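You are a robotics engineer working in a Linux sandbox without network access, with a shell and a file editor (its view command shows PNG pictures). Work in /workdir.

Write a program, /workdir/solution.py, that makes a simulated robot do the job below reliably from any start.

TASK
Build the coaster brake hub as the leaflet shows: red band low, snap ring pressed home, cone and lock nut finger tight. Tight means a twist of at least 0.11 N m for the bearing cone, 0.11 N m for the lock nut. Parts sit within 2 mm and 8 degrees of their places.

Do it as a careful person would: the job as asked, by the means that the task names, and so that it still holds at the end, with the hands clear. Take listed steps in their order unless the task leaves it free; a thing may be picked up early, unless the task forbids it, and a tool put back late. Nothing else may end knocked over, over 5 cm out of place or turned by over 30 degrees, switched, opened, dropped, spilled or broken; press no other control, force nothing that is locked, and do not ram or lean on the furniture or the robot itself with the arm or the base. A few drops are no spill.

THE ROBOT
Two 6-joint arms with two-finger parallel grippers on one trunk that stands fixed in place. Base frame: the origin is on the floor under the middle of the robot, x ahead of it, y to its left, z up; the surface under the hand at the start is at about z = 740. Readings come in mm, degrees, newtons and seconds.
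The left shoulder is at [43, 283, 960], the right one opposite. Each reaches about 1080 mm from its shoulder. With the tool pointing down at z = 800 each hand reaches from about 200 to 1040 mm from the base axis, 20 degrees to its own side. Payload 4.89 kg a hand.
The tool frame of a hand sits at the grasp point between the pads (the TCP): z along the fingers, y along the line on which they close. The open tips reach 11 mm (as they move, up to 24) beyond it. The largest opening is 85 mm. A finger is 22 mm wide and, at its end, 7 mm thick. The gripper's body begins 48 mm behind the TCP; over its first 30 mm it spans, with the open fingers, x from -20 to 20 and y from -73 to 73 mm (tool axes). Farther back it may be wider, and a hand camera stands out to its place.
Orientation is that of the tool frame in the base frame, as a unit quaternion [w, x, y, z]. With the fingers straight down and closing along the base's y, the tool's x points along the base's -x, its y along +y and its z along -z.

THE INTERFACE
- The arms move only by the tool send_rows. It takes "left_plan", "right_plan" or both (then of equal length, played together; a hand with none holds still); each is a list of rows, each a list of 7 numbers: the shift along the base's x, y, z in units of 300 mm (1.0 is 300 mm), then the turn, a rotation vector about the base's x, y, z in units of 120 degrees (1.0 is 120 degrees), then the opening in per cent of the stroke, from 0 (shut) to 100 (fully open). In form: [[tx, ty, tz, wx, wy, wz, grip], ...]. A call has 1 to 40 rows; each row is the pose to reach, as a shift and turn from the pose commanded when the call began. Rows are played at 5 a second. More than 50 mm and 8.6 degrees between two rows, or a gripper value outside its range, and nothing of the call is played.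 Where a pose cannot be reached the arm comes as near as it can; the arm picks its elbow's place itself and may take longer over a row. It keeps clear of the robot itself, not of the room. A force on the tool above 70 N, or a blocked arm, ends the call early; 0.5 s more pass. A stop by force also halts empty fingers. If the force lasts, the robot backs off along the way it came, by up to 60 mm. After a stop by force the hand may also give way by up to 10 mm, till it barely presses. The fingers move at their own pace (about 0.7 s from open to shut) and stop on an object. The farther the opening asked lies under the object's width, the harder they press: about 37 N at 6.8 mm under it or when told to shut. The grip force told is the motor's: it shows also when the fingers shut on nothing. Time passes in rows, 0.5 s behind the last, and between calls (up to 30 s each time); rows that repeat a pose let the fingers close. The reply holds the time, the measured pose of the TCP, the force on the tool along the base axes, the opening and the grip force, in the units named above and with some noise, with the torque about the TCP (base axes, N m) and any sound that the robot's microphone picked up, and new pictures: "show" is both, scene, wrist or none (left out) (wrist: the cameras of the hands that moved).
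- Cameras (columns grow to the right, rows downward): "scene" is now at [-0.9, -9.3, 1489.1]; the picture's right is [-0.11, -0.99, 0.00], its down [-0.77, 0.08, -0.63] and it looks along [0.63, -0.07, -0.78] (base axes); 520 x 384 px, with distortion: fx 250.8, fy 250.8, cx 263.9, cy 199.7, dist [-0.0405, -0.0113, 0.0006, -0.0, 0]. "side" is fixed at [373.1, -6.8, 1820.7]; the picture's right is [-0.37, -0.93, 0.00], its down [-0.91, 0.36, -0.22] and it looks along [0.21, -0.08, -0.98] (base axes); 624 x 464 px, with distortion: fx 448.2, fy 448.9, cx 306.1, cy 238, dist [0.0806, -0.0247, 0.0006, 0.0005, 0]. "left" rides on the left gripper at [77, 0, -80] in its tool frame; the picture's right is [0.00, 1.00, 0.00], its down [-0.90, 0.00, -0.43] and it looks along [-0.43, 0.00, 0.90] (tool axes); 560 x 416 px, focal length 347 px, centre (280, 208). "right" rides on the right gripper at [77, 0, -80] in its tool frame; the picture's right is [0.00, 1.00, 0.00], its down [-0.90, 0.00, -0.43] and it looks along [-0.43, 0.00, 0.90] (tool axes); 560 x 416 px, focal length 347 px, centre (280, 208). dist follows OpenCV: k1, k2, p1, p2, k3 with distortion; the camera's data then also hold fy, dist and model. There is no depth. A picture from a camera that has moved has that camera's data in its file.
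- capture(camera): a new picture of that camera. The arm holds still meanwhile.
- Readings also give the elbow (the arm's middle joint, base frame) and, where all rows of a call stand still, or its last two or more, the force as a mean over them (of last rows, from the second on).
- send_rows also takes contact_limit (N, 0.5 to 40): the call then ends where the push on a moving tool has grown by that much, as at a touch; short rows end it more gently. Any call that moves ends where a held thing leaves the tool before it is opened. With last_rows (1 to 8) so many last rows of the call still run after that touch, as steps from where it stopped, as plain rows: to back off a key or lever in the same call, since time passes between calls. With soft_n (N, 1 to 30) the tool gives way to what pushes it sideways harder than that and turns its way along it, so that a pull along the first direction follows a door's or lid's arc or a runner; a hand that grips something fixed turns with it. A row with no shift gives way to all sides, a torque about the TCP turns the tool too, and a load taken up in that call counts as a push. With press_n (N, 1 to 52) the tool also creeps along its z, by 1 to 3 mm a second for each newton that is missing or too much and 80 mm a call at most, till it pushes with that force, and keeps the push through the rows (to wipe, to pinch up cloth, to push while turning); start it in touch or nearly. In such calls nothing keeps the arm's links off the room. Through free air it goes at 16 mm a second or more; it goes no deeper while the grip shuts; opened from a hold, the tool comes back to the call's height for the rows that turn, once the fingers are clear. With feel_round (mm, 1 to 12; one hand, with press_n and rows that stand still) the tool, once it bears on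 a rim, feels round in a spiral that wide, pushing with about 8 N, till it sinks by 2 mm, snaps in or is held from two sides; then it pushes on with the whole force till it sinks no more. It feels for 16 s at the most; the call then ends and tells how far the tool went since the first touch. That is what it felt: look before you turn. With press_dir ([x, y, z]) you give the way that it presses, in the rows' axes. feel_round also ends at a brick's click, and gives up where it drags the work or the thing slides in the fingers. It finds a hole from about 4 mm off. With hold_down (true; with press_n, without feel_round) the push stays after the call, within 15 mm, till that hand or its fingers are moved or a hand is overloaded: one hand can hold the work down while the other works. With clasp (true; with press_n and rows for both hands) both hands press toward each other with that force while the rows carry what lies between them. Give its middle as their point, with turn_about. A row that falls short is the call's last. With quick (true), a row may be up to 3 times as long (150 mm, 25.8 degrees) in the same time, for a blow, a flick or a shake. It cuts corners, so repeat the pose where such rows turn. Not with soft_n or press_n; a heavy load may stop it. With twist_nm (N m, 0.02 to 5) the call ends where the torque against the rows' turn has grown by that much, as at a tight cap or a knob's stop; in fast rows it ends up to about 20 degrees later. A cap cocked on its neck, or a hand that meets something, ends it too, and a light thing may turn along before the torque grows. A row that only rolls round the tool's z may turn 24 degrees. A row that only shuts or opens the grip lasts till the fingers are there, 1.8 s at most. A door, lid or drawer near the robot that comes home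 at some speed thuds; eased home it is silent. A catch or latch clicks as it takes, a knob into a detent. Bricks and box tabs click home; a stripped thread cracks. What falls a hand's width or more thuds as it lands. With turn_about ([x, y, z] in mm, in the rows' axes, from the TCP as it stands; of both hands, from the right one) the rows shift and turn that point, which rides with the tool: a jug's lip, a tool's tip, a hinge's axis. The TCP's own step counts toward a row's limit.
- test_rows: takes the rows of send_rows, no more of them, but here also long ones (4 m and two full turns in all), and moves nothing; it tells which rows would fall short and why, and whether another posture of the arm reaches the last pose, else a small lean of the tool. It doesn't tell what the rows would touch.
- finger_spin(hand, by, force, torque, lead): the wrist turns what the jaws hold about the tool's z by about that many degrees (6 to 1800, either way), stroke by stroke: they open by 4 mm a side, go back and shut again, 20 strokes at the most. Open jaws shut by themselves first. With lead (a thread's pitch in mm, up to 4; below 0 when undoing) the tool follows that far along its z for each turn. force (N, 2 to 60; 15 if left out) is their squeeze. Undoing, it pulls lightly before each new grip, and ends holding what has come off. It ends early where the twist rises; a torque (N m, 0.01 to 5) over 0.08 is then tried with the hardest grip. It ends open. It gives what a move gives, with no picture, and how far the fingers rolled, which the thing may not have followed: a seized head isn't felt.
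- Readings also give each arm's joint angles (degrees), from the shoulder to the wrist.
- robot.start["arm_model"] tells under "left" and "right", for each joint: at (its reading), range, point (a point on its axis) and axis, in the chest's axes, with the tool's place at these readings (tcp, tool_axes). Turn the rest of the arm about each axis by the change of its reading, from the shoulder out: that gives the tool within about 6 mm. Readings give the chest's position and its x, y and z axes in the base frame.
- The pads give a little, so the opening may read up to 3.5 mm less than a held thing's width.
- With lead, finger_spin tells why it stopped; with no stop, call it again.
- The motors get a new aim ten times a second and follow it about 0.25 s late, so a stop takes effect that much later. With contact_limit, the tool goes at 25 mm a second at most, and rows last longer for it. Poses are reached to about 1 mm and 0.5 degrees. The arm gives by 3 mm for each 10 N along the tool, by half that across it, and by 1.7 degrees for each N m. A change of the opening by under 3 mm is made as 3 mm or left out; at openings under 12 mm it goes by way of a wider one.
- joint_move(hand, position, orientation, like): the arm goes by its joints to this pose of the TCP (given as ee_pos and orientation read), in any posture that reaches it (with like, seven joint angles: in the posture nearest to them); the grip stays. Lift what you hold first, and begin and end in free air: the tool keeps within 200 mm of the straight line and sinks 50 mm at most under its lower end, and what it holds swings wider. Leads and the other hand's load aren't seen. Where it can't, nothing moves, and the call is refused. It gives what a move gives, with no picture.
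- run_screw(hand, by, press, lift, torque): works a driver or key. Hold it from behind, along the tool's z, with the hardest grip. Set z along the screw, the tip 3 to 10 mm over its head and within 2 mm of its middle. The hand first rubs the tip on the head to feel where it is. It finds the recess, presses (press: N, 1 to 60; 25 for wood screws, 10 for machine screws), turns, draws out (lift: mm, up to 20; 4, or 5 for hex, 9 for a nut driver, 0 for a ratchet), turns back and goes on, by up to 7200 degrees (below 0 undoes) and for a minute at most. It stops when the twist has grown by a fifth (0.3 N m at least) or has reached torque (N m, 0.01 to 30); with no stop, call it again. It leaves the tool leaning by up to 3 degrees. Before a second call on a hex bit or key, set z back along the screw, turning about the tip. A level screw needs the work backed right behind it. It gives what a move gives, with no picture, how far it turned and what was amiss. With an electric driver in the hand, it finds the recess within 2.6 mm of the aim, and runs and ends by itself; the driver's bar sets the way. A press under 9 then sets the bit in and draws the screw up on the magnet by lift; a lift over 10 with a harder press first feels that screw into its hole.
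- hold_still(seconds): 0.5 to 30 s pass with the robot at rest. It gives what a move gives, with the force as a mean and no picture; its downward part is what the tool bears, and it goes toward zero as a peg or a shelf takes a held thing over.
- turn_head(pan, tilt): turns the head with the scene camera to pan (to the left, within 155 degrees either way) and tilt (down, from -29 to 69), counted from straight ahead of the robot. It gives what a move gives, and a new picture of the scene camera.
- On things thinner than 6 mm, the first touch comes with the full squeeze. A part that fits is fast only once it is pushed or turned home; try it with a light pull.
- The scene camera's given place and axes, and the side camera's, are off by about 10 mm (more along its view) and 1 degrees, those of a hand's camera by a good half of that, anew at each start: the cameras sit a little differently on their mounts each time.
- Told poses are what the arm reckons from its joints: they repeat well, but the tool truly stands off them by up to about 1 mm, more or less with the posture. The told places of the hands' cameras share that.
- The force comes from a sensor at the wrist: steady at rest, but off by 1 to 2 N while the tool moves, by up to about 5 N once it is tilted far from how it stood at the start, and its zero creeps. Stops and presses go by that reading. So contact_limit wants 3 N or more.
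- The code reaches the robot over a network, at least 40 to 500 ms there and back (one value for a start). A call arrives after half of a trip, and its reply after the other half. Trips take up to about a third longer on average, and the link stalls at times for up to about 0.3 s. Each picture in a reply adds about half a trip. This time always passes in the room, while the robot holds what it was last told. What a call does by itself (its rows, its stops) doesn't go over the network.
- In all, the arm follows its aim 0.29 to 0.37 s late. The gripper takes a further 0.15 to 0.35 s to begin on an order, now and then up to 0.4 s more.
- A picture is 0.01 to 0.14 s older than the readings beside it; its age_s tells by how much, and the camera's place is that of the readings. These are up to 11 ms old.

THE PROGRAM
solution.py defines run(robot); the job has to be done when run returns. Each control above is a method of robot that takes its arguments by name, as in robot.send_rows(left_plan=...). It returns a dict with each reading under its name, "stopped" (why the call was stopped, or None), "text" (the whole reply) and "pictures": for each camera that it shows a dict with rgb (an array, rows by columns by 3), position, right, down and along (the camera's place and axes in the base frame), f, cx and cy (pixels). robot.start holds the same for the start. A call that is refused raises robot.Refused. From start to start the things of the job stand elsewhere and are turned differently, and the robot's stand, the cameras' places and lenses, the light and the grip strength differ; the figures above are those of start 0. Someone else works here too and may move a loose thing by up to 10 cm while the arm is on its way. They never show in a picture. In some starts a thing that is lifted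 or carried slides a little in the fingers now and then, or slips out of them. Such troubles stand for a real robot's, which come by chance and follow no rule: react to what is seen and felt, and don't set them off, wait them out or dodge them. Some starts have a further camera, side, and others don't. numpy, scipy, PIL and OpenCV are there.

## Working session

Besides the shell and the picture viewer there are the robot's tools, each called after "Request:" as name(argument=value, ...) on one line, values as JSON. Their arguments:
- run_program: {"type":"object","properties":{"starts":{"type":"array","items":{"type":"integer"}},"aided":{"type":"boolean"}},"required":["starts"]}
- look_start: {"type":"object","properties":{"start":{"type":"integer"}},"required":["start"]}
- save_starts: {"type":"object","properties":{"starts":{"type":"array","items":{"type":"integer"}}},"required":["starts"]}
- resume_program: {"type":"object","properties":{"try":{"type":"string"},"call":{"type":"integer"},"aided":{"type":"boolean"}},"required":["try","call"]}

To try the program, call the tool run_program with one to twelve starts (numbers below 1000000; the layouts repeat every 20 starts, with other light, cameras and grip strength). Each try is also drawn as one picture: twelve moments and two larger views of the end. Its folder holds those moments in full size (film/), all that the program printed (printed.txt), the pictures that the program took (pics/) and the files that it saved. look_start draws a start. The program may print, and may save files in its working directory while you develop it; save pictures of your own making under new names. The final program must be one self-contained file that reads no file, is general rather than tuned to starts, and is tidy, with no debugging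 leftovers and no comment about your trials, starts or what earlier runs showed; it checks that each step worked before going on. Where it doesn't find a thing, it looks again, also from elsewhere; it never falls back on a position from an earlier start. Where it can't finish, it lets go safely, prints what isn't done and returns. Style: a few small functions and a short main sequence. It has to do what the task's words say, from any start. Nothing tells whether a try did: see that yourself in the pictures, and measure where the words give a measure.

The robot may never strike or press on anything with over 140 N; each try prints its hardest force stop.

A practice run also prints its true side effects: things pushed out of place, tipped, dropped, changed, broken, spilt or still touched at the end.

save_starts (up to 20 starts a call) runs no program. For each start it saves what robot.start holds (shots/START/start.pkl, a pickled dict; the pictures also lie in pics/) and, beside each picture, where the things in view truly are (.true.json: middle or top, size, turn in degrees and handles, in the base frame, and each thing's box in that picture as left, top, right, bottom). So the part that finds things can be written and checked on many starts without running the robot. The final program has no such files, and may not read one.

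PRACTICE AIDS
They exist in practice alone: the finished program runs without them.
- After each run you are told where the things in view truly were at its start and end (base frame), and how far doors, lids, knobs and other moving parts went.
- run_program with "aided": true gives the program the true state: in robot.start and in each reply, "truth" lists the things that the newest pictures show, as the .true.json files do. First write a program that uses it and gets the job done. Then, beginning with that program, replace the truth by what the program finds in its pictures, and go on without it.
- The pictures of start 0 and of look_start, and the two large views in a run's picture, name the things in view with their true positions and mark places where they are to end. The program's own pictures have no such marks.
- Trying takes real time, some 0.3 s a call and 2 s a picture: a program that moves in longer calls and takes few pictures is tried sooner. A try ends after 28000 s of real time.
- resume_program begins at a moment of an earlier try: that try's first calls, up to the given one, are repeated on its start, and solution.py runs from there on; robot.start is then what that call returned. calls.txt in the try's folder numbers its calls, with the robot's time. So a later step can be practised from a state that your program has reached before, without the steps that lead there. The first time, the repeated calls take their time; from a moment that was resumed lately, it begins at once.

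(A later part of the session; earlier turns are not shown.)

```bash
cd /workdir; head -3 runs/067_start96/calls.txt; tail -2 runs/067_start96/calls.txt; grep -n "finger_spin" runs/067_start96/calls.txt | head -5; grep finger_spin runs/067_start96/log.txt | cut -c1-420 | sed -n '3p;4p;7p'; ls runs/067_start96/st; grep -h "   spin \[" runs/062_*/notes.txt runs/055_*/notes.txt | awk '{$1="";print}' | sed -E 's/the twist at the wrist rose to the torque asked for/T/; s/fingers rolled: //' | grep -E " (2[0-9]|[0-9])\.[0-9] (None|T|the)" | cut -c1-70 | head -60 | paste - - - -
```

```text
1 3.8 s send_rows
2 5.5 s send_rows
3 5.7 s capture
851 2181.9 s send_rows
852 2183.3 s send_rows
650:650 1435.9 s finger_spin
654:654 1488.6 s finger_spin
662:662 1509.8 s finger_spin
703:703 1646.0 s finger_spin
711:711 1717.8 s finger_spin
662 405 1509.8 finger_spin {'hand': 'right', 'by': 900, 'force': 15, 'torque': 0.2, 'lead': 1.0} [600.9, 40.1, 894.3] 36.9 [-0.9, 0.4, 0.1] [-0.06, -0.15, 0.02] fingers rolled: 1.0 | strokes: 2 | stopped: the twist at the wrist rose to the torque asked for
703 497 1646.0 finger_spin {'hand': 'right', 'by': 900, 'force': 15, 'torque': 0.2, 'lead': 1.0} [600.2, 40.1, 907.0] 29.1 [-0.9, 0.2, -0.1] [-0.04, -0.15, 0.03] fingers rolled: 900.0 | strokes: 7
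720 646 1853.0 finger_spin {'hand': 'right', 'by': 900, 'force': 15, 'torque': 0.2, 'lead': 1.0} [600.5, 40.7, 910.8] 9.6 [0.0, 0.1, 0.1] [0.24, 0.06, 0.01] fingers rolled: 870.0 | strokes: 6 | stopped: the grip shut on nothing
11_0548.pkl
12_0590.pkl
13_0624.pkl
14_0676.pkl
14_0777.pkl
14_0838.pkl
 spin [-0.19 0.4 -2.77] 28.8 None ['900.0']	 spin [-0.09 0.6 -2.97] 28.8 None ['900.0']	 spin [ 0.01 0.9 -1.07] 28.8 T ['354.0']	 spin [-0.49 0.3 0.13] 28.8 T ['0.0']
 spin [ 0.1 -0.67 -2.27] 29.3 None ['900.0']	 spin [-0.6 -0.87 -1.77] 29.3 None ['900.0']	 spin [-0.7 -0.97 -0.27] 29.6 T ['362.0']	 spin [-0. -0.27 -0.27] 29.6 T ['1.0']
 spin [-1.65 -0.12 0.43] 29.3 None ['900.0']	 spin [-1.55 -0.02 -2.87] 29.3 None ['900.0']	 spin [-1.15 -0.02 -0.67] 29.3 T ['353.0']	 spin [-0.15 0.68 1.13] 29.3 T ['0.0']
 spin [-0.29 -0.71 -3.47] 28.8 None ['900.0']	 spin [-0.19 -0.51 -2.37] 29.1 None ['900.0']	 spin [-0.19 -0.61 -0.37] 29.1 T ['343.0']	 spin [ 0.21 -0.81 0.73] 29.1 T ['0.0']
 spin [-0.78 -0.49 -0.87] 29.1 None ['900.0']	 spin [-1.08 -0.39 -3.27] 29.1 None ['900.0']	 spin [-0.18 -0.49 -0.57] 29.1 T ['354.0']	 spin [0.22 0.11 0.13] 29.1 T ['1.0']
 spin [ 0.35 0.35 -2.27] 29.2 None ['900.0']	 spin [ 0.05 0.45 -1.77] 29.2 None ['900.0']	 spin [ 0.85 0.45 -0.77] 29.2 T ['351.0']	 spin [-0.05 0.25 0.13] 29.2 T ['0.0']
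 spin [ 0.47 0.1 -2.17] 29.1 None ['900.0']	 spin [-0.03 0.1 -1.77] 29.1 None ['900.0']	 spin [ 0.37 0.3 -0.67] 29.1 T ['348.0']	 spin [0.27 0.1 0.13] 29.1 T ['0.0']
 spin [-0.91 -0.56 -2.07] 28.7 None ['900.0']	 spin [-0.41 -0.26 -1.97] 28.7 None ['900.0']	 spin [-0.71 -0.76 -0.17] 28.7 T ['353.0']	 spin [ 0.19 -0.06 1.23] 28.7 T ['0.0']
 spin [-0.82 0.4 -2.77] 28.8 None ['900.0']	 spin [-0.52 0.1 -1.67] 28.8 None ['900.0']	 spin [-1.22 0.2 -0.77] 29.1 T ['350.0']	 spin [-0.02 -0. -0.07] 29.1 T ['0.0']
 spin [-0.67 0.49 -2.17] 29.2 None ['900.0']	 spin [-0.87 0.09 -1.57] 29.2 None ['900.0']	 spin [-1.17 0.19 -0.67] 29.2 T ['351.0']	 spin [0.03 0.19 0.23] 29.2 T ['0.0']
 spin [ 0.19 -0.33 -1.77] 28.9 None ['900.0']	 spin [ 0.29 -0.33 -1.97] 28.9 None ['900.0']	 spin [ 0.19 0.07 -0.67] 28.9 T ['353.0']	 spin [ 0.19 0.07 -0.67] 28.9 T ['0.0']
 spin [ 0.12 -0.63 0.23] 28.8 None ['900.0']	 spin [ 0.02 -0.33 -2.47] 28.8 None ['900.0']	 spin [-0.58 -0.63 -0.57] 28.8 T ['362.0']	 spin [ 0.52 -0.03 0.83] 28.8 T ['1.0']
 spin [ 0.84 -0.23 -2.47] 28.8 None ['900.0']	 spin [ 0.74 -0.33 -1.97] 29.3 None ['900.0']	 spin [ 0.54 -0.23 -0.77] 29.3 T ['343.0']	 spin [ 0.04 -0.33 0.33] 29.3 T ['0.0']
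 spin [-0.34 -0.32 -1.37] 28.8 None ['900.0']	 spin [-0.14 -0.52 -0.87] 28.8 None ['900.0']	 spin [-0.14 -0.22 -0.47] 29.1 T ['351.0']	 spin [ 0.16 -0.32 0.43] 29.1 T ['0.0']
```

```bash
cd /workdir && ls && md5sum solution.py final_063.py && wc -l src/*.py && cat src/h_job.py
```

```text
ba0.py
build.py
cal0_right.npy
core.py
core_old.py
crop.py
dev.py
e1.py
e10.py
e11.py
e12.py
e13.py
e2.py
e3.py
e4.py
e5.py
e6.py
e7.py
e8.py
e9.py
ed.py
exp
fake.py
fin.py
final_059.py
final_063.py
geo.py
lib0.py
lint.py
mem.sh
mont.py
off.py
pics
pk.py
prof.py
res.py
res.sh
runs
shots
show.py
solution.py
src
src_024
src_026
src_033
src_043
src_047
src_055
src_059
src_063
start0
t1.py
t10.py
t11.py
t12.py
t13.py
t14.py
t15.py
t16.py
t17.py
t18.py
t19.py
t2.py
t20.py
t21.py
t22.py
t23.py
t24.py
t25.py
t26.py
t27.py
t28.py
t29.py
t3.py
t30.py
t31.py
t32.py
t33.py
t34.py
t35.py
t36.py
t37.py
t38.py
t39.py
t4.py
t40.py
t41.py
t5.py
t6.py
t7.py
t8.py
t9.py
tr.sh
v
ver.py
e0a8aefae2246b0e43e683f1baa7f2d2  solution.py
e0a8aefae2246b0e43e683f1baa7f2d2  final_063.py
  203 src/a_geometry.py
   91 src/b_kit.py
  260 src/c_arm.py
  196 src/d_vision.py
  296 src/e_find.py
  127 src/f_plan.py
  339 src/g_bench.py
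  382 src/h_job.py
 1894 total


# ---------------------------------------------------------------- building

def over_axle(bench, arm, goal, outward=0.0):
    """Carries the part over the axle and measures it. Returns the tool pose that has it upright at the goal."""
    arm.travel(shifted(goal @ inv(arm.held.T), (AXLE_TOP + 12 - goal[2, 3]) * Z + outward * goal[:3, 0]), bench.bodies())
    bench.see_held(arm)
    tool = goal @ inv(arm.held.T)
    if arm.room([shifted(tool, 1.5 * Z)], bench.bodies(), arm.width)[0] < -1:
        raise Failed("the %s has slid too far in the fingers" % arm.held.kind)
    return tool


def sink_in(arm, tool, height):
    """Lowers the held part to a height, feeling for the way in wherever it is held up."""
    for spin in (0, 3.5, -3.5, 0):
        if arm.sink(height) < 3:
            return
        arm.wiggle(turn(spin * Z, (tool @ arm.held.T)[:3, 3]) @ tool)
    if arm.sink(height) > 3:
        raise Failed("the %s does not go down" % arm.held.kind)


def slide_on(bench, arm, step, goal):
    """For a part that the fingers follow down the axle; it is lined up again where its tight fit begins."""
    tool = over_axle(bench, arm, goal)
    arm.go(shifted(tool, (AXLE_TOP + 4 - goal[2, 3]) * Z), 10)
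    for height in (step.mouth, -1) if step.mouth else (-1,):
        arm.settle(tool)
        sink_in(arm, tool, tool[2, 3] + height)


def drop_in(bench, arm, step, goal):
    """For a ring that the fingers cannot follow to its seat: it is let go just inside the fit."""
    tool = over_axle(bench, arm, goal)
    arm.go(shifted(tool, (AXLE_TOP + 4 - goal[2, 3]) * Z), 10)
    sink_in(arm, tool, tool[2, 3] + step.mouth)
    arm.settle(tool)
    if arm.sink(tool[2, 3] - 0.7, 0.7, 4) > 1.1:
        arm.wiggle(tool, 1.2)


def lay_on(bench, arm, step, goal):
    """A shoe goes down beside the brake cone, then in against it."""
    outward = goal[:3, 0]
    tool = over_axle(bench, arm, goal, 6)
    arm.go(shifted(tool, 6 * outward + 25 * Z), 20)
    arm.go(shifted(tool, 2 * outward + 14 * Z), 4)
    arm.settle(shifted(tool, 2 * outward))
    arm.sink(tool[2, 3] + 2)
    arm.line(shifted(arm.aim, -4 * outward), 0.7, contact_limit=4)
    note('   in', bool(arm.reply['stopped']), (arm.T - tool)[:3, 3], arm.force)  #dev
    if abs(arm.sink(tool[2, 3] - 2, 0.7, 5) - 2) > 2:
        raise Failed("the %s does not sit down" % step.kind)


def check_shoes(bench):
    """The shoes stand loose until the shell is over them. If one has been knocked off, the job goes back to it."""
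    middle, along = apply(bench.fixture.T, 58 * Z), heading(bench.fixture.T[:3, 0])
    views = bench.look(bench.nearer_arm(middle), middle, 2, 160, (10, 25), along + np.array([-15, 15, 165, 195]))
    shares = {part: copper_share(part, views, bench.bodies()) for part in bench.built if part.kind == "brake shoe"}
    note('  shoes', np.array([*shares.values()]))  #dev
    if min(shares.values()) < 0.35:
        bench.loose += [part for part in bench.built if part.kind == "clutch cone"]
        bench.built = [part for part in bench.built if part.kind != "clutch cone" and shares.get(part, 1) >= 0.35]
        raise Failed("a brake shoe has been knocked off")


def pinch_shoes(bench):
    """Nudges the two shoes together, without squeezing them. Returns the arm that did it."""
    middle, width = bench.fixture.T @ pose((0, 0, 57)), 2 * SHAPES["brake shoe"].high[0]
    poses = np.array([middle @ hand_pose((0, 0, 0), yaw, pitch) @ pose((-4 * np.sign(pitch), 0, 5 - tip_reach(width)))
                      for pitch in (28, -28, 40, -40) for yaw in (0, 180, 15, 195, -15, 165)])
    order = np.arange(len(poses))
    merits = [rate(arm, poses, bench.bodies(), width + 5, width + 5, 3) - order // 12 - (order % 6 > 1) / 2 for arm in bench.arms]
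    arm, tool = bench.arms[np.max(merits, 1).argmax()], poses[np.max(merits, 0).argmax()]
    note('  pinch', arm.side, np.max(merits), np.max(merits, 0).argmax())  #dev
    bench.park(but=arm)
    arm.grip(width + 13)
    arm.travel(shifted(tool, 30 * Z), bench.bodies())
    if arm.sink(tool[2, 3]) > 2:
        raise Failed("the fingers meet something beside the shoes")
    arm.settle(tool)
    arm.grip(width)
    note('  pinched', arm.width, arm.force, arm.reply[arm.side + '_grip_force'])  #dev
    arm.grip(width + 13)
    arm.rise(60)
    return arm


def close_shoes(bench):
    """Brings the shoes in so that the shell can pass over them. That may lift the clutch cone, which is then coaxed back."""
    check_shoes(bench)
    clutch = bench.built[-1]
    for _ in range(3):
        arm = pinch_shoes(bench)
        lifted = (touch_top(bench, arm, clutch, 20) - arm.T)[2, 3] < -1.6
        if lifted:
            tamp(bench, arm, clutch, 20, 1.6)
        arm.rise(8, 5)
        arm.grip(32)
        arm.rise(70)
        if not lifted:
            return
    raise Failed("the clutch cone does not stay down between the shoes")


def find_notches(bench):
    """Measures how the driver is turned, which the sprocket's tabs have to match."""
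    driver = next(part for part in bench.built if part.kind == "driver")
    views = bench.look(bench.nearer_arm(driver.middle), driver.middle + 20 * Z, 3, 150, (-20, -5, 10))
    fit_spin(driver, views, bench.bodies(but=driver), range(0, 120, 3))


def astride(bench, arm, part, height, width):
    """Brings the finger tips, pointing straight down, over the part. Returns the tool pose that has them at a height of it."""
    easy = -20 * arm.sign
    tool = hand_pose(part.T[:3, 3] + (height + tip_reach(width)) * Z, easy + wrap(heading(-arm.aim[:3, 0]) - easy, 60))
    if np.linalg.norm((arm.aim - tool)[:2, 3]) > 20:
        arm.travel(shifted(tool, (AXLE_TOP + 40 - tool[2, 3]) * Z), bench.bodies())
    arm.go(shifted(tool, max(arm.aim[2, 3] - tool[2, 3], 3) * Z), 10)
    return tool


def touch_top(bench, arm, part, width):
    """Sets the finger tips on top of the part. Returns the tool pose that they have there if the part is on its seat."""
    tool = astride(bench, arm, part, part.shape.high[2], width)
    arm.sink(tool[2, 3] + 10)
    arm.grip(width)
    arm.settle(tool)
    arm.sink(tool[2, 3] - 3.5, 0.45, 4)
    note('   top %.1f' % (arm.T - tool)[2, 3])  #dev
    return tool


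def tamp(bench, arm, part, width=None, slack=1.3):
    """Feels whether a ring lies as low as it should, and coaxes it down with the finger tips if not."""
    tool = touch_top(bench, arm, part, width or 1.28 * part.shape.high[0])
    for _ in range(3):
        if arm.T[2, 3] > tool[2, 3] + slack and arm.wiggle(tool):
            arm.sink(tool[2, 3] - 3.5, 0.45, 4)
    if not -2.4 < arm.T[2, 3] - tool[2, 3] <= slack:
        raise Failed("the %s does not lie on its seat" % part.kind)


def press_home(bench, arm, part):
    """Presses the snap ring down with the finger tips until it snaps."""
    tamp(bench, arm, part, 36.5, 2.8)
    for force in (15, 30, 42, 52):
        arm.play([arm.aim] * 10, press_n=force)
        note('   press', force, arm.T[:3, 3], arm.force, arm.width, 'heard' in arm.reply['text'])  #dev
        if "snap" in arm.reply["text"] or "click" in arm.reply["text"]:
            return
    arm.rise(20, 5)
    if (touch_top(bench, arm, part, 36.5) - arm.T)[2, 3] < -0.6:
        raise Failed("the snap ring does not snap")


def tighten(bench, arm, part):
    """Turns the part down its thread until two tries in a row meet the torque, and feels that it has reached its seat.
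    One that lies on its seat and still turns freely has the wrong end down."""
    width, tight, free = GRIPS[part.kind][0].width, 0, 0
    arm.grip(width + 12)
    while tight < 2 and free < 4:
        tool = astride(bench, arm, part, 3.2, width)
        if arm.sink(tool[2, 3], 2) > 2:
            raise Failed("the fingers meet something beside the %s" % part.kind)
        arm.settle(tool)
        reply = arm.spin(by=900, force=15, torque=0.2, lead=1.0)
        note('   spin', (arm.T - tool)[:3, 3], arm.width, reply['stopped'], [l for l in reply['text'].split('\n') if 'rolled' in l or 'heard' in l])  #dev
        if arm.width < width + 3:
            raise Failed("the %s is not between the fingers" % part.kind)
        tight, free = (tight + 1, free) if "torque asked" in str(reply["stopped"]) else (0, free + 1)
    arm.rise(16, 4)
    tool = touch_top(bench, arm, part, 14)
    if not -2.4 < arm.T[2, 3] - tool[2, 3] <= 1.4:
        raise Failed("the %s is not down on its seat" % part.kind)
    if not tight:
        part.reverse()
        bench.loose.append(part)
        raise Failed("the %s does not take the thread this way up" % part.kind)


# A part and the height of its seat over the table; how it is put on, how far above the seat it is let go, and how far
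# above that its tight fit begins; what has to be done first, and what then.
Step = collections.namedtuple("Step", "kind height put above mouth first then", defaults=(slide_on, 0.0, 0, None, None))
STEPS = [
    Step("large dust cover", 34, mouth=13),
    Step("large ball ring", 38, mouth=9),
    Step("clutch spring", 56),
    Step("brake shoe", 45, lay_on),
    Step("brake shoe", 45, lay_on),
    Step("clutch cone", 67, mouth=7, first=check_shoes),
    Step("hub shell", 38.5, mouth=33, first=close_shoes),
    Step("large ball ring", 104, drop_in, 2.5, 5, then=tamp),
    Step("driver", 83.5),
    Step("small dust cover", 113, mouth=13),
    Step("hub sprocket", 116.3, mouth=10, first=find_notches),
    Step("snap ring", 119.5, drop_in, 2.3, 5, then=press_home),
    Step("small ball ring", 120.7, drop_in, 2.7, 4, then=tamp),
    Step("bearing cone", 126.5, above=5.5, then=tighten),
    Step("lock nut", 137.7, above=7.3, then=tighten),
]


def seats(bench, step):
    """The poses in which the part may end."""
    frame, yaws = bench.fixture.T, range(0, 360, 15)
    if step.kind == "brake shoe":
        taken = [part.T[:3, 0] @ frame[:3, 1] for part in bench.built if part.kind == step.kind]
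        yaws = [yaw for yaw in (90, -90) if all(yaw * side < 0 for side in taken)]
    if step.kind == "hub sprocket":
        driver = next(part for part in bench.built if part.kind == "driver")
        yaws = heading((inv(frame) @ driver.T)[:3, 0]) + np.array([0, 120, 240])
    return [frame @ pose(step.height * Z) @ turn(yaw * Z) for yaw in yaws]


def find_on_axle(bench, views, part, least=0.15):
    """Looks for the part on its seat and on the axle above it. Returns it as seen if that many of its edges are, or None."""
    others, trials = [body for body in bench.bodies(but=part) if body.kind != "column"], []
    for lift, spin in itertools.product(np.arange(0, AXLE_TOP - part.T[2, 3], 4), PHASES.get(part.kind, [0])):
        if lift > 10 and max(trials[:3], key=lambda trial: trial[0])[0] > 0.45:
            break
        seen, free = Body(part.kind, shifted(part.T, lift * Z) @ turn(spin * Z)), 2 if lift else 0.7
        trials.append((fit(seen, views, freedom([1.5, 1.5, free], [2 * free, 2 * free, 4]), others) - 0.08 * bool(lift), seen))
    share, seen = max(trials, key=lambda trial: trial[0])
    note('  seated %.2f' % share, np.array([t[0] for t in trials[:5]]), seen.middle - part.middle, rotvec(seen.T @ inv(part.T)), true_state(bench, part))  #dev
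    alike = [body for body in others if METALS.get(body.kind) == METALS.get(part.kind)]
    note('    through %.2f' % shining_through(seen, views, others), np.array(evidence(seen, views, alike)))  #dev
    share += 0.05 * ("ball ring" in part.kind) - shining_through(seen, views, others) / 2
    find_on_axle.merit = share; note('    net %.2f' % share)  #dev
    return seen if share > least and not missing(seen, views, alike) else None


def near_seat(seen, seat, above=0.0):
    off = (seen.T - seat)[:3, 3]
    return np.hypot(*off[:2]) < 3 and -3 < off[2] < above + 3 and angle(seen.T[:3, 2], Z) < 7


def check_seated(bench, arm, part):
    """Looks whether the part is on its seat; in doubt, the other arm looks too."""
    bench.built.append(part)
    try:
        for arm in (arm, bench.arms[arm is bench.arms[0]]):
            views = bench.look(arm, part.middle, 2, 160, BAND_PITCHES if part.kind == "hub shell" else (-5, 10, 25))
            seen = find_on_axle(bench, views, part)
            if seen and near_seat(seen, part.T):
                return check_band(bench, seen, views) if part.kind == "hub shell" else None
    finally:
        bench.built.pop()
    raise Failed("the %s is not on its seat" % part.kind)


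def check_band(bench, shell, views):
    """The red band has to be low. A shell that is the other way up is noted as such, to be taken off again."""
    low = band_share(shell, views)
    shell.reverse()
    note('  band %.2f %.2f' % (low, band_share(shell, views)))  #dev
    if band_share(shell, views) > low + 0.1:
        bench.loose.append(shell)
        raise Failed("the red band is not low")


def put_on(bench, step):
    """Puts the step's part on the axle, unless it is there already. Returns the arm to go on with, and the seat."""
    for part in filter(bench.on_axle, bench.loose):
        seat = min(seats(bench, step), key=lambda seat: np.linalg.norm(seat - part.T))
        if part.kind == step.kind and near_seat(part, seat, step.above * (step.then is tighten)):
            bench.loose.remove(part)
            arm = bench.nearer_arm(part.middle)
            bench.park(but=arm)
            return arm, seat
    for part in [part for part in bench.loose if bench.on_axle(part) and part.kind != step.kind]:
        bench.rearrange(part)
    if step.first and (step.first is check_shoes or not any(map(bench.on_axle, bench.loose))):
        step.first(bench)
    goals = [shifted(seat, step.above * Z) for seat in seats(bench, step)]
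    way = bench.fetch(step.kind, goals)
    step.put(bench, way.arm, step, way.goal)
    bench.let_go(way.arm)
    return way.arm, shifted(way.goal, -step.above * Z)


def install(bench):
    """One try at the next step. Its end is felt with the finger tips where they go on working, and looked at elsewhere."""
    step = STEPS[len(bench.built)]
    dump(bench, '%02d' % len(bench.built)); note('STEP', len(bench.built), step.kind, 't=%.0f' % max(a.reply['time_s'] for a in bench.arms))  #dev
    arm, seat = put_on(bench, step)
    part = Body(step.kind, seat)
    if step.then:
        step.then(bench, arm, part)
        arm.rise(8, 5)
        arm.grip(arm.width + 8)
        arm.rise(40)
    else:
        check_seated(bench, arm, part)
    bench.built.append(part)
    for arm in bench.arms:
        arm.tried = []


def free_hands(bench):
    """Puts down what a hand still holds, and lifts the hands."""
    for arm in bench.arms:
        arm.play([arm.aim] * 3)
        if arm.holds():
            bench.put_aside(arm)
        arm.held = None
        if arm.aim[2, 3] < 1000:
            arm.grip(arm.width + 6)
            arm.rise(45, 6)


def search_axle(bench, step, views, least):
    """Notes the step's part as loose on the axle, if it is lacking and the views show it there."""
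    for seat in seats(bench, step)[:2 if step.kind == "brake shoe" else 1]:
        if step.kind not in bench.lacking() or any(part.kind == step.kind for part in filter(bench.on_axle, bench.loose)):
            return
        seen = find_on_axle(bench, views, Body(step.kind, seat), least)
        if seen:
            if seen.kind == "hub sprocket":
                fit_spin(seen, views, bench.built, SPINS[seen.kind])
            bench.loose.append(seen)


def recover(bench):
    """Frees the hands and finds everything anew. Meanwhile a column stands in for what may have stayed on the axle."""
    step = STEPS[len(bench.built)]
    free_hands(bench)
    bench.loose = [part for part in bench.loose if not bench.on_axle(part) or part.kind != step.kind or part.T[2, 2] < -0.9]
    column = Body("column", bench.fixture.T, Shape((step.height, AXLE_TOP - TABLE + 10, SHAPES[step.kind].high[0]), spacing=8))
    bench.furniture.append(column)
    try:
        far = bench.overview(bench.arms[0]) + bench.overview(bench.arms[1])
        near = bench.look(bench.nearer_arm(column.middle), column.middle, 3, 190, (-5, 10, 25))
        search_axle(bench, step, near, 0.35)
        bench.take_stock(far)
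        search_axle(bench, step, near, 0.15)
        if step.kind in bench.lacking():
            bench.look_closer(step.kind, far + near)
    finally:
        bench.furniture.pop()


def clear_hands(bench):
    free_hands(bench)
    bench.park()


def let_all_go(bench):
    """The last resort for a part that cannot be put aside: it is lowered until it bears on something, and let go there."""
    for arm in bench.arms:
        if arm.holds():
            arm.sink(TABLE + 15, 2, 5)
            bench.let_go(arm)


def persist(bench, job, repair, tries):
    """Tries a job, with the repair before each further try, until it has worked. Returns whether it has."""
    for attempt in range(tries):
        try:
            if attempt:
                repair(bench)
            job(bench)
            return True
        except (Failed, ValueError) as trouble:
            print("Trouble: %s." % trouble)
            note("TROUBLE", trouble)  #dev
            if isinstance(trouble, ValueError): import traceback; note(traceback.format_exc())  #dev
    return False


def run(robot):
    robot = Rec(robot)  #dev
    bench = Bench(robot)
    going = persist(bench, Bench.survey, free_hands, 3)
    for _ in range(2 * len(STEPS)):
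        going = going and len(bench.built) < len(STEPS) and persist(bench, install, recover, 10)
    persist(bench, clear_hands, let_all_go, 3)
    left = [step.kind for step in STEPS[len(bench.built):]]
    print("Not done: %s." % ", ".join(left) if left else "The hub is built.")
```

```bash
cd /workdir && cat src/c_arm.py && cat res.py && cat ed.py
```

```text
# ---------------------------------------------------------------- the arms

DOWN = pose(axes=np.diag([-1.0, 1.0, -1.0]))
CAMERA = pose((77, 0, -80), np.array([[0, 1, 0], [-0.9025, 0, -0.4307], [-0.4307, 0, 0.9025]]).T)

# How far ahead the left arm's links have to stay of the trunk and of the other arm at rest: y, and the least x there.
ROBOT_FRONT = (-560, -380, -200, 200, 330), (570, 330, 220, 200, -500)


def hand_pose(at, yaw, pitch=0.0):
    """The fingers point down; a positive pitch lifts them toward the yaw's direction, the camera trailing."""
    return pose(at) @ turn(yaw * Z) @ turn(-pitch * Y) @ DOWN


def tip_reach(width):
    """How far the finger tips lie beyond the TCP."""
    return np.sqrt(57.15 ** 2 - (width / 2 - 5) ** 2) - 32.6


@functools.lru_cache(200)
def hand_balls(width):
    """Balls (x, y, z, radius) that fill the hand, in the tool frame."""
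    def fill(a, b, half, radius):
        line = np.linspace(a, b, int(np.hypot(*np.subtract(a, b)) / max(radius, 3)) + 2)
        return [(x, y, z, radius) for x in np.linspace(-half, half, int(2 * half / max(radius, 4.5)) + 1) for y, z in line]

    y, tip = width / 2, tip_reach(width)
    knuckle = (56 + 0.12 * width, -60 - 0.24 * width)
    finger = np.array(fill((y + 3.5, tip - 3.5), (y + 3.5, tip - 34), 7.5, 3.5)
                      + fill((y + 0.5, tip - 0.5), (y + 6.5, tip - 0.5), 10, 0.5)
                      + fill((y + 9, tip - 10), (y + 9, tip - 36), 5, 4) + fill((y + 7.5, tip - 43), (y + 25, tip - 49), 9, 7)
                      + fill((y + 11, tip - 56), (13, -78), 13, 7) + fill((y + 25, tip - 50), knuckle, 11, 8)
                      + fill(knuckle, (30, -88), 9, 10))
    palm = fill((-20, -58), (20, -58), 11, 10) + fill((-30, -80), (30, -80), 0, 20)
    wrist = [(0, 0, z, 40) for z in range(-128, -280, -25)] + [(x, y, -105, 12) for x, y in polar(26, np.arange(0, 360, 30))]
    wrist += [(x, y, z, 12) for x, y in polar(43, np.arange(90, 271, 22.5)) for z in (-90, -110, -130)]
    camera = [(83, y, -97, 18) for y in (-4, 4)] + [(x, 0, -139 + x / 2, 8) for x in (45, 55, 65)]
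    return np.r_[finger, finger * [1, -1, 1, 1], palm, wrist, camera]


def clearance(points, radii, bodies, limit):
    """Per row of balls, their least gap to the table and the bodies, up to the limit."""
    bottom = points[..., 2] - radii
    gap = np.minimum(bottom.min(1) - TABLE, limit)
    for body in bodies:
        middle = body.middle
        row, ball = np.nonzero(bottom - middle[2] - abs(body.T[2, :3]) @ (body.shape.high - body.shape.middle) < gap[:, None])
        near = np.linalg.norm(points[row, ball] - middle, axis=1) - body.shape.radius - radii[ball] < gap[row]
        if near.any():
            np.minimum.at(gap, row[near], body.distance(points[row[near], ball[near]]) - radii[ball[near]])
    return gap


class Arm:
    def __init__(self, robot, side):
        self.robot, self.side, self.sign = robot, side, 1 if side == "left" else -1
        self.mount, self.bias, self.table_tint = np.zeros(6), np.zeros(3), None
        self.read(robot.start)
        self.aim, self.opening, self.astray = self.T, 85.0, False
        self.held, self.overhang, self.tried = None, 0.0, []
        self.heights = itertools.cycle((1045, 1020, 980))

    def call(self, control, **options):
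        try:
            return getattr(self.robot, control)(**options)
        except self.robot.Refused as refusal:
            raise Failed("%s was refused: %s" % (control, refusal))

    def read(self, reply):
        w, x, y, z = reply[self.side + "_orientation"]
        self.T = pose(self.bias + reply[self.side + "_ee_pos"], Rotation.from_quat([x, y, z, w]).as_matrix())
        self.force = np.array(reply.get(self.side + "_mean force", reply[self.side + "_contact_force"]))
        self.width = reply[self.side + "_width"]
        self.reply = reply
        return reply

    def posture(self, T):
        """For a stack of tool poses: the leeway to the arm's limits, the last joint's angle, and points along the links."""
        def dot(a, b):
            return np.sum(a * b, -1)

        base, tool = np.array([60, 420 * self.sign, 960]), T[:, :3, 2]
        wrist = T[:, :3, 3] - 242 * tool - base
        bearing = np.arctan2(wrist[:, 1], wrist[:, 0]) + self.sign * np.arcsin(134 / np.maximum(np.hypot(*wrist.T[:2]), 134))
        out = np.c_[np.cos(bearing), np.sin(bearing), 0 * bearing]
        across = np.cross(Z, out)
        link = unit(np.cross(tool, across))
        joint = wrist - 100 * link
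        x, z = dot(joint, out), joint[:, 2]
        bend = np.arccos(np.clip((x * x + z * z - 425 ** 2 - 392 ** 2) / (2 * 425 * 392), -1, 1))
        shoulder = np.arctan2(x, z) - np.arctan2(392 * np.sin(bend), 425 + 392 * np.cos(bend))
        nod = np.degrees(shoulder + bend + np.arctan2(link[:, 2], dot(link, out)))
        roll = np.degrees(np.arctan2(dot(np.cross(link, T[:, :3, 0]), tool), -dot(T[:, :3, 0], link)))
        elbow = 425 * (np.sin(shoulder)[:, None] * out + np.cos(shoulder)[:, None] * Z)
        inward = -self.sign * across
        forearm_end = joint - 127 * inward
        lines = ((elbow + 7 * inward, forearm_end, 9), (forearm_end - 20 * inward, joint, 4), (joint - 20 * link, wrist, 4))
        links = base + np.concatenate([np.linspace(a, b, n, axis=1) for a, b, n in lines], 1)
        camera = np.linalg.norm(links[:, :13] - (T[:, :3, :3] @ [83, 0, -97] + T[:, :3, 3])[:, None], axis=-1).min(1)
        ahead = (links[..., 0] - np.interp(self.sign * links[..., 1], *ROBOT_FRONT)).min(1)
        return np.minimum.reduce([np.degrees(bend) - 14, 155 - np.degrees(bend), 215 - nod, nod + 20,
                                  68 - abs(angle(tool, across) - 90), 168 - abs(roll), (camera - 90) / 2, ahead / 2]), roll, links

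    def room(self, poses, bodies, width=None, held=None, limit=20.0):
        """The clearance of arm, hand and held part at each tool pose; far below zero where the arm cannot take it."""
        T, hand = np.array(poses).reshape(-1, 4, 4), hand_balls(self.opening if width is None else width)
        if held is not None:
            hand = np.r_[hand, np.pad(apply(held.T, held.shape.points[::3]), ((0, 0), (0, 1)))]
        leeway, _, links = self.posture(T)
        fine = leeway > min(self.posture(self.aim[None])[0][0] - 2, 0)
        points = np.concatenate([hand[:, :3] @ T[fine, :3, :3].transpose(0, 2, 1) + T[fine, None, :3, 3], links[fine]], 1)
        gaps = np.full(len(T), -99.0)
        gaps[fine] = clearance(points, np.r_[hand[:, 3], np.full(links.shape[1], 50.0)], bodies, limit)
        return gaps

    def between(self, A, B, step=45.0, turn_step=8.0):
        """Poses from A (left out) to B, rolling the way that the last joint allows."""
        lean = [swing(-Z, T[:3, 2]) for T in (A, B)]
        yaw = [heading(-(inv(s) @ T)[:3, 0]) for s, T in zip(lean, (A, B))]
        roll = self.posture(np.array([A, B]))[1]
        spin = roll[1] - roll[0] + wrap(yaw[1] - yaw[0] - roll[1] + roll[0])
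        lean = [rotvec(s) for s in lean]
        count = int(max(np.linalg.norm(B[:3, 3] - A[:3, 3]) / step,
                        1.15 * np.hypot(spin, np.linalg.norm(lean[1] - lean[0])) / turn_step)) + 1
        return [pose(A[:3, 3] * (1 - s) + B[:3, 3] * s) @ turn(lean[0] * (1 - s) + lean[1] * s)
                @ hand_pose((0, 0, 0), yaw[0] + s * spin) for s in np.arange(1, count + 1) / count]

    def play(self, poses, **options):
        """Sends the poses as rows. Returns why the arm stopped early, or None."""
        for first in range(0, len(poses), 40):
            part = poses[first:first + 40]
            rows = [[*((T[:3, 3] - self.aim[:3, 3]) / 300).tolist(), *(rotvec(T @ inv(self.aim)) / 120).tolist(),
                     self.opening / 0.85] for T in part]
            reply = self.read(self.call("send_rows", **{self.side + "_plan": rows}, **options))
            self.aim = part[-1]
            if reply["stopped"] or "press_n" in options:
                self.aim, self.astray = self.T, True
            if reply["stopped"]:
                return reply["stopped"]
        return None

    def line(self, goal, step=45.0, rest=1, **options):
        return self.play(self.between(self.aim, goal, step) + [goal] * rest, **options)

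    def go(self, goal, step=45.0):
        """A straight move through free air, corrected until the arm is there."""
        for _ in range(3):
            self.check(self.line(goal, step, rest=2))
            if self.arrived():
                return
        raise Failed("the %s arm does not reach its goal" % self.side)

    def check(self, stopped):
        if stopped:
            raise Failed("the %s arm was stopped: %s" % (self.side, stopped))

    def arrived(self):
        """After a free move: brings the reckoned aim in line with the readings."""
        shift, spin = self.T[:3, 3] - self.aim[:3, 3], rotvec(self.T @ inv(self.aim))
        there = np.linalg.norm(shift) < (0.7 if self.astray else 1.6) and np.linalg.norm(spin) < (0.25 if self.astray else 0.5)
        if not there:
            self.aim = self.T
        self.astray = False
        return there

    def clear(self, A, B, bodies, need):
        """Whether the straight way from A to B keeps the gap that need asks for at each of its poses."""
        path = np.array(self.between(A, B, 12, 6))
        smooth = np.abs(np.diff(self.posture(path)[1])).max(initial=0) < 40
        return smooth and (self.room(path, bodies, held=self.held) >= need(path[:, :3, 3])).all()

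    def route(self, goal, bodies):
        """Waypoints of a clear way to the goal, or None."""
        def ways_out(T, gap):
            """Ways from T up to the height: straight, or first back along the tool, toward open ground, or righting it."""
            inward = (np.array([520, 170 * self.sign, 0]) - T[:3, 3]) * [1, 1, 0]
            for back, pull, righted in ((0, 0, 0), (50, 0, 0), (0, 0.3, 0), (50, 0.6, 0), (50, 0.3, 1)):
                first = shifted(T, -back * T[:3, 2])
                top = turn(righted * rotvec(swing(T[:3, 2], -Z)), first[:3, 3]) @ first
                way = [T, first, shifted(top, pull * inward + max(height - first[2, 3], 0) * Z)]
                if all(self.clear(A, B, bodies, lambda at: gap) for A, B in zip(way, way[1:])):
                    yield [T] + [B for A, B in zip(way, way[1:]) if np.linalg.norm(A - B) > 1]

        def need(at):
            return np.minimum.reduce([np.minimum(gap + 0.15 * np.linalg.norm(at - T[:3, 3], axis=1), 14) for T, gap in ends])

        ends = [(T, min(0.75 * gap - 0.7, 12))
                for T, gap in zip((self.aim, goal), self.room([self.aim, goal], bodies, held=self.held))]
        if ends[1][1] < -0.7:
            return None
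        for height in (850, 890, 920, 945, 970, 1000, 1050, 1100):
            for out, back in itertools.product(*(itertools.islice(ways_out(*end), 2 + 3 * (height > 990)) for end in ends)):
                if self.clear(out[-1], back[-1], bodies, need):
                    return out[1:] + back[::-1]
        return None

    def travel(self, goal, bodies):
        stops = self.route(goal, bodies)
        if stops is None:
            raise Failed("the %s arm finds no clear way" % self.side)
        self.check(self.play([T for A, B in zip([self.aim] + stops, stops) for T in self.between(A, B) + [B]] + [goal]))
        if not self.arrived():
            self.go(goal)

    def settle(self, goal):
        """Brings the tool closer over the goal than a plain move does."""
        for near_enough in (0.35, 0.45, 0.5, 0.55, 0.6, 0.7, 0.8):
            miss = (self.T - goal)[:3, 3] * [1, 1, 0]
            if np.linalg.norm(miss) < near_enough:
                break
            self.check(self.line(shifted(self.aim, -0.6 * miss)))
        note('   settle', near_enough, (self.T - goal)[:3, 3])  #dev

    def sink(self, height, step=4.0, push=8):
        """Goes straight down to the height, or till it touches. Returns how far above that height it is."""
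        stopped = self.line(shifted(self.aim, (height - self.T[2, 3]) * Z), step, contact_limit=push)
        if stopped and "left the tool" in stopped:
            self.check(stopped)
        note('   sink', (stopped or '')[30:60], '%.1f' % (self.T[2, 3] - height), self.force)  #dev
        return self.T[2, 3] - height

    def wiggle(self, centre, depth=1.8):
        """Slides about on the rim that the tool or its load bears on, until that sinks in or is held from all sides.
        Returns whether it has sunk."""
        rim, free = self.T[2, 3], self.force[:2]
        for radius, count in ((0.9, 6), (1.8, 10), (2.7, 12)):
            blocked = 0
            for way in np.arange(count) * 360 / count:
                self.check(self.line(pose((*(centre[:2, 3] + polar(radius, way)), rim - depth), centre[:3, :3]), rest=2))
                note('     wiggle', radius, way, (self.T - centre)[:2, 3], '%.1f' % (self.T[2, 3] - rim), self.force)  #dev
                if self.T[2, 3] < rim - 0.45 * depth:
                    return True
                blocked += np.linalg.norm(self.force[:2] - free) > 5
            if blocked > count / 2:
                break
        return False

    def rise(self, by, step=12.0):
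        """Goes straight up with empty fingers."""
        goal = shifted(self.aim, by * Z)
        if self.line(goal, step):
            self.go(goal, step)

    def grip(self, opening):
        self.opening = float(np.clip(opening, 0, 85))
        self.play([self.aim] * 3)

    def spin(self, **options):
        reply = self.read(self.call("finger_spin", hand=self.side, **options))
        self.aim, self.opening, self.astray = self.T, self.width, True
        return reply

    def holds(self):
        """Whether the fingers still bear on the part that they took."""
        return self.held is not None and self.width > self.opening + 3

    def photo(self):
        return View(self.call("capture", camera=self.side)["pictures"][self.side], self)

"""python3 res.py RUN:CALL[:STEPS[:r]] ... : solution.py that goes on from the last dump at or before these calls (r = begin with recover)"""
import sys,glob,os
table={}
for spec in sys.argv[1:]:
    run,call,*more=spec.split(':'); call=int(call)
    f=max([f for f in glob.glob(f'/workdir/runs/{run}/st/*') if int(f[-8:-4])<=call],key=lambda f:int(f[-8:-4])); call=int(f[-8:-4])
    L=[l.split() for l in open(f'/workdir/runs/{run}/log.txt') if l.split()[0].isdigit() and int(l.split()[0])<=call and l.split()[2]!='None']
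    table[float(L[-1][2])]=(f,call,int(more[0]) if more else 99,len(more)>1); print(run,'call',call,L[-1][2],f[-11:])
open('/workdir/exp/res.py','w').write(f'''
def run(robot):
    table = {table!r}
    f, call, steps, rec = table[min(table, key=lambda t: abs(t - robot.start.get('time_s', 0)))]
    robot = Rec(robot); robot.n = call
    bench = Bench(robot); restore(bench, f)
    last = min(len(STEPS), len(bench.built) + steps); going = True
    if rec: recover(bench)
    while going and len(bench.built) < last:
        going = persist(bench, install, recover, 4)
    clear_hands(bench)
''')
os.system('cd /workdir && python3 build.py dev exp/res.py')
def sub(f,a,b):
    f='/workdir/src/'+f+'.py'; s=open(f).read(); assert s.count(a)==1,(f,a,s.count(a)); open(f,'w').write(s.replace(a,b))
def between(f,a,b,new):
    f='/workdir/src/'+f+'.py'; s=open(f).read(); i=s.index(a); j=s.index(b,i+1) if b else len(s); open(f,'w').write(s[:i]+new+s[j:])
```

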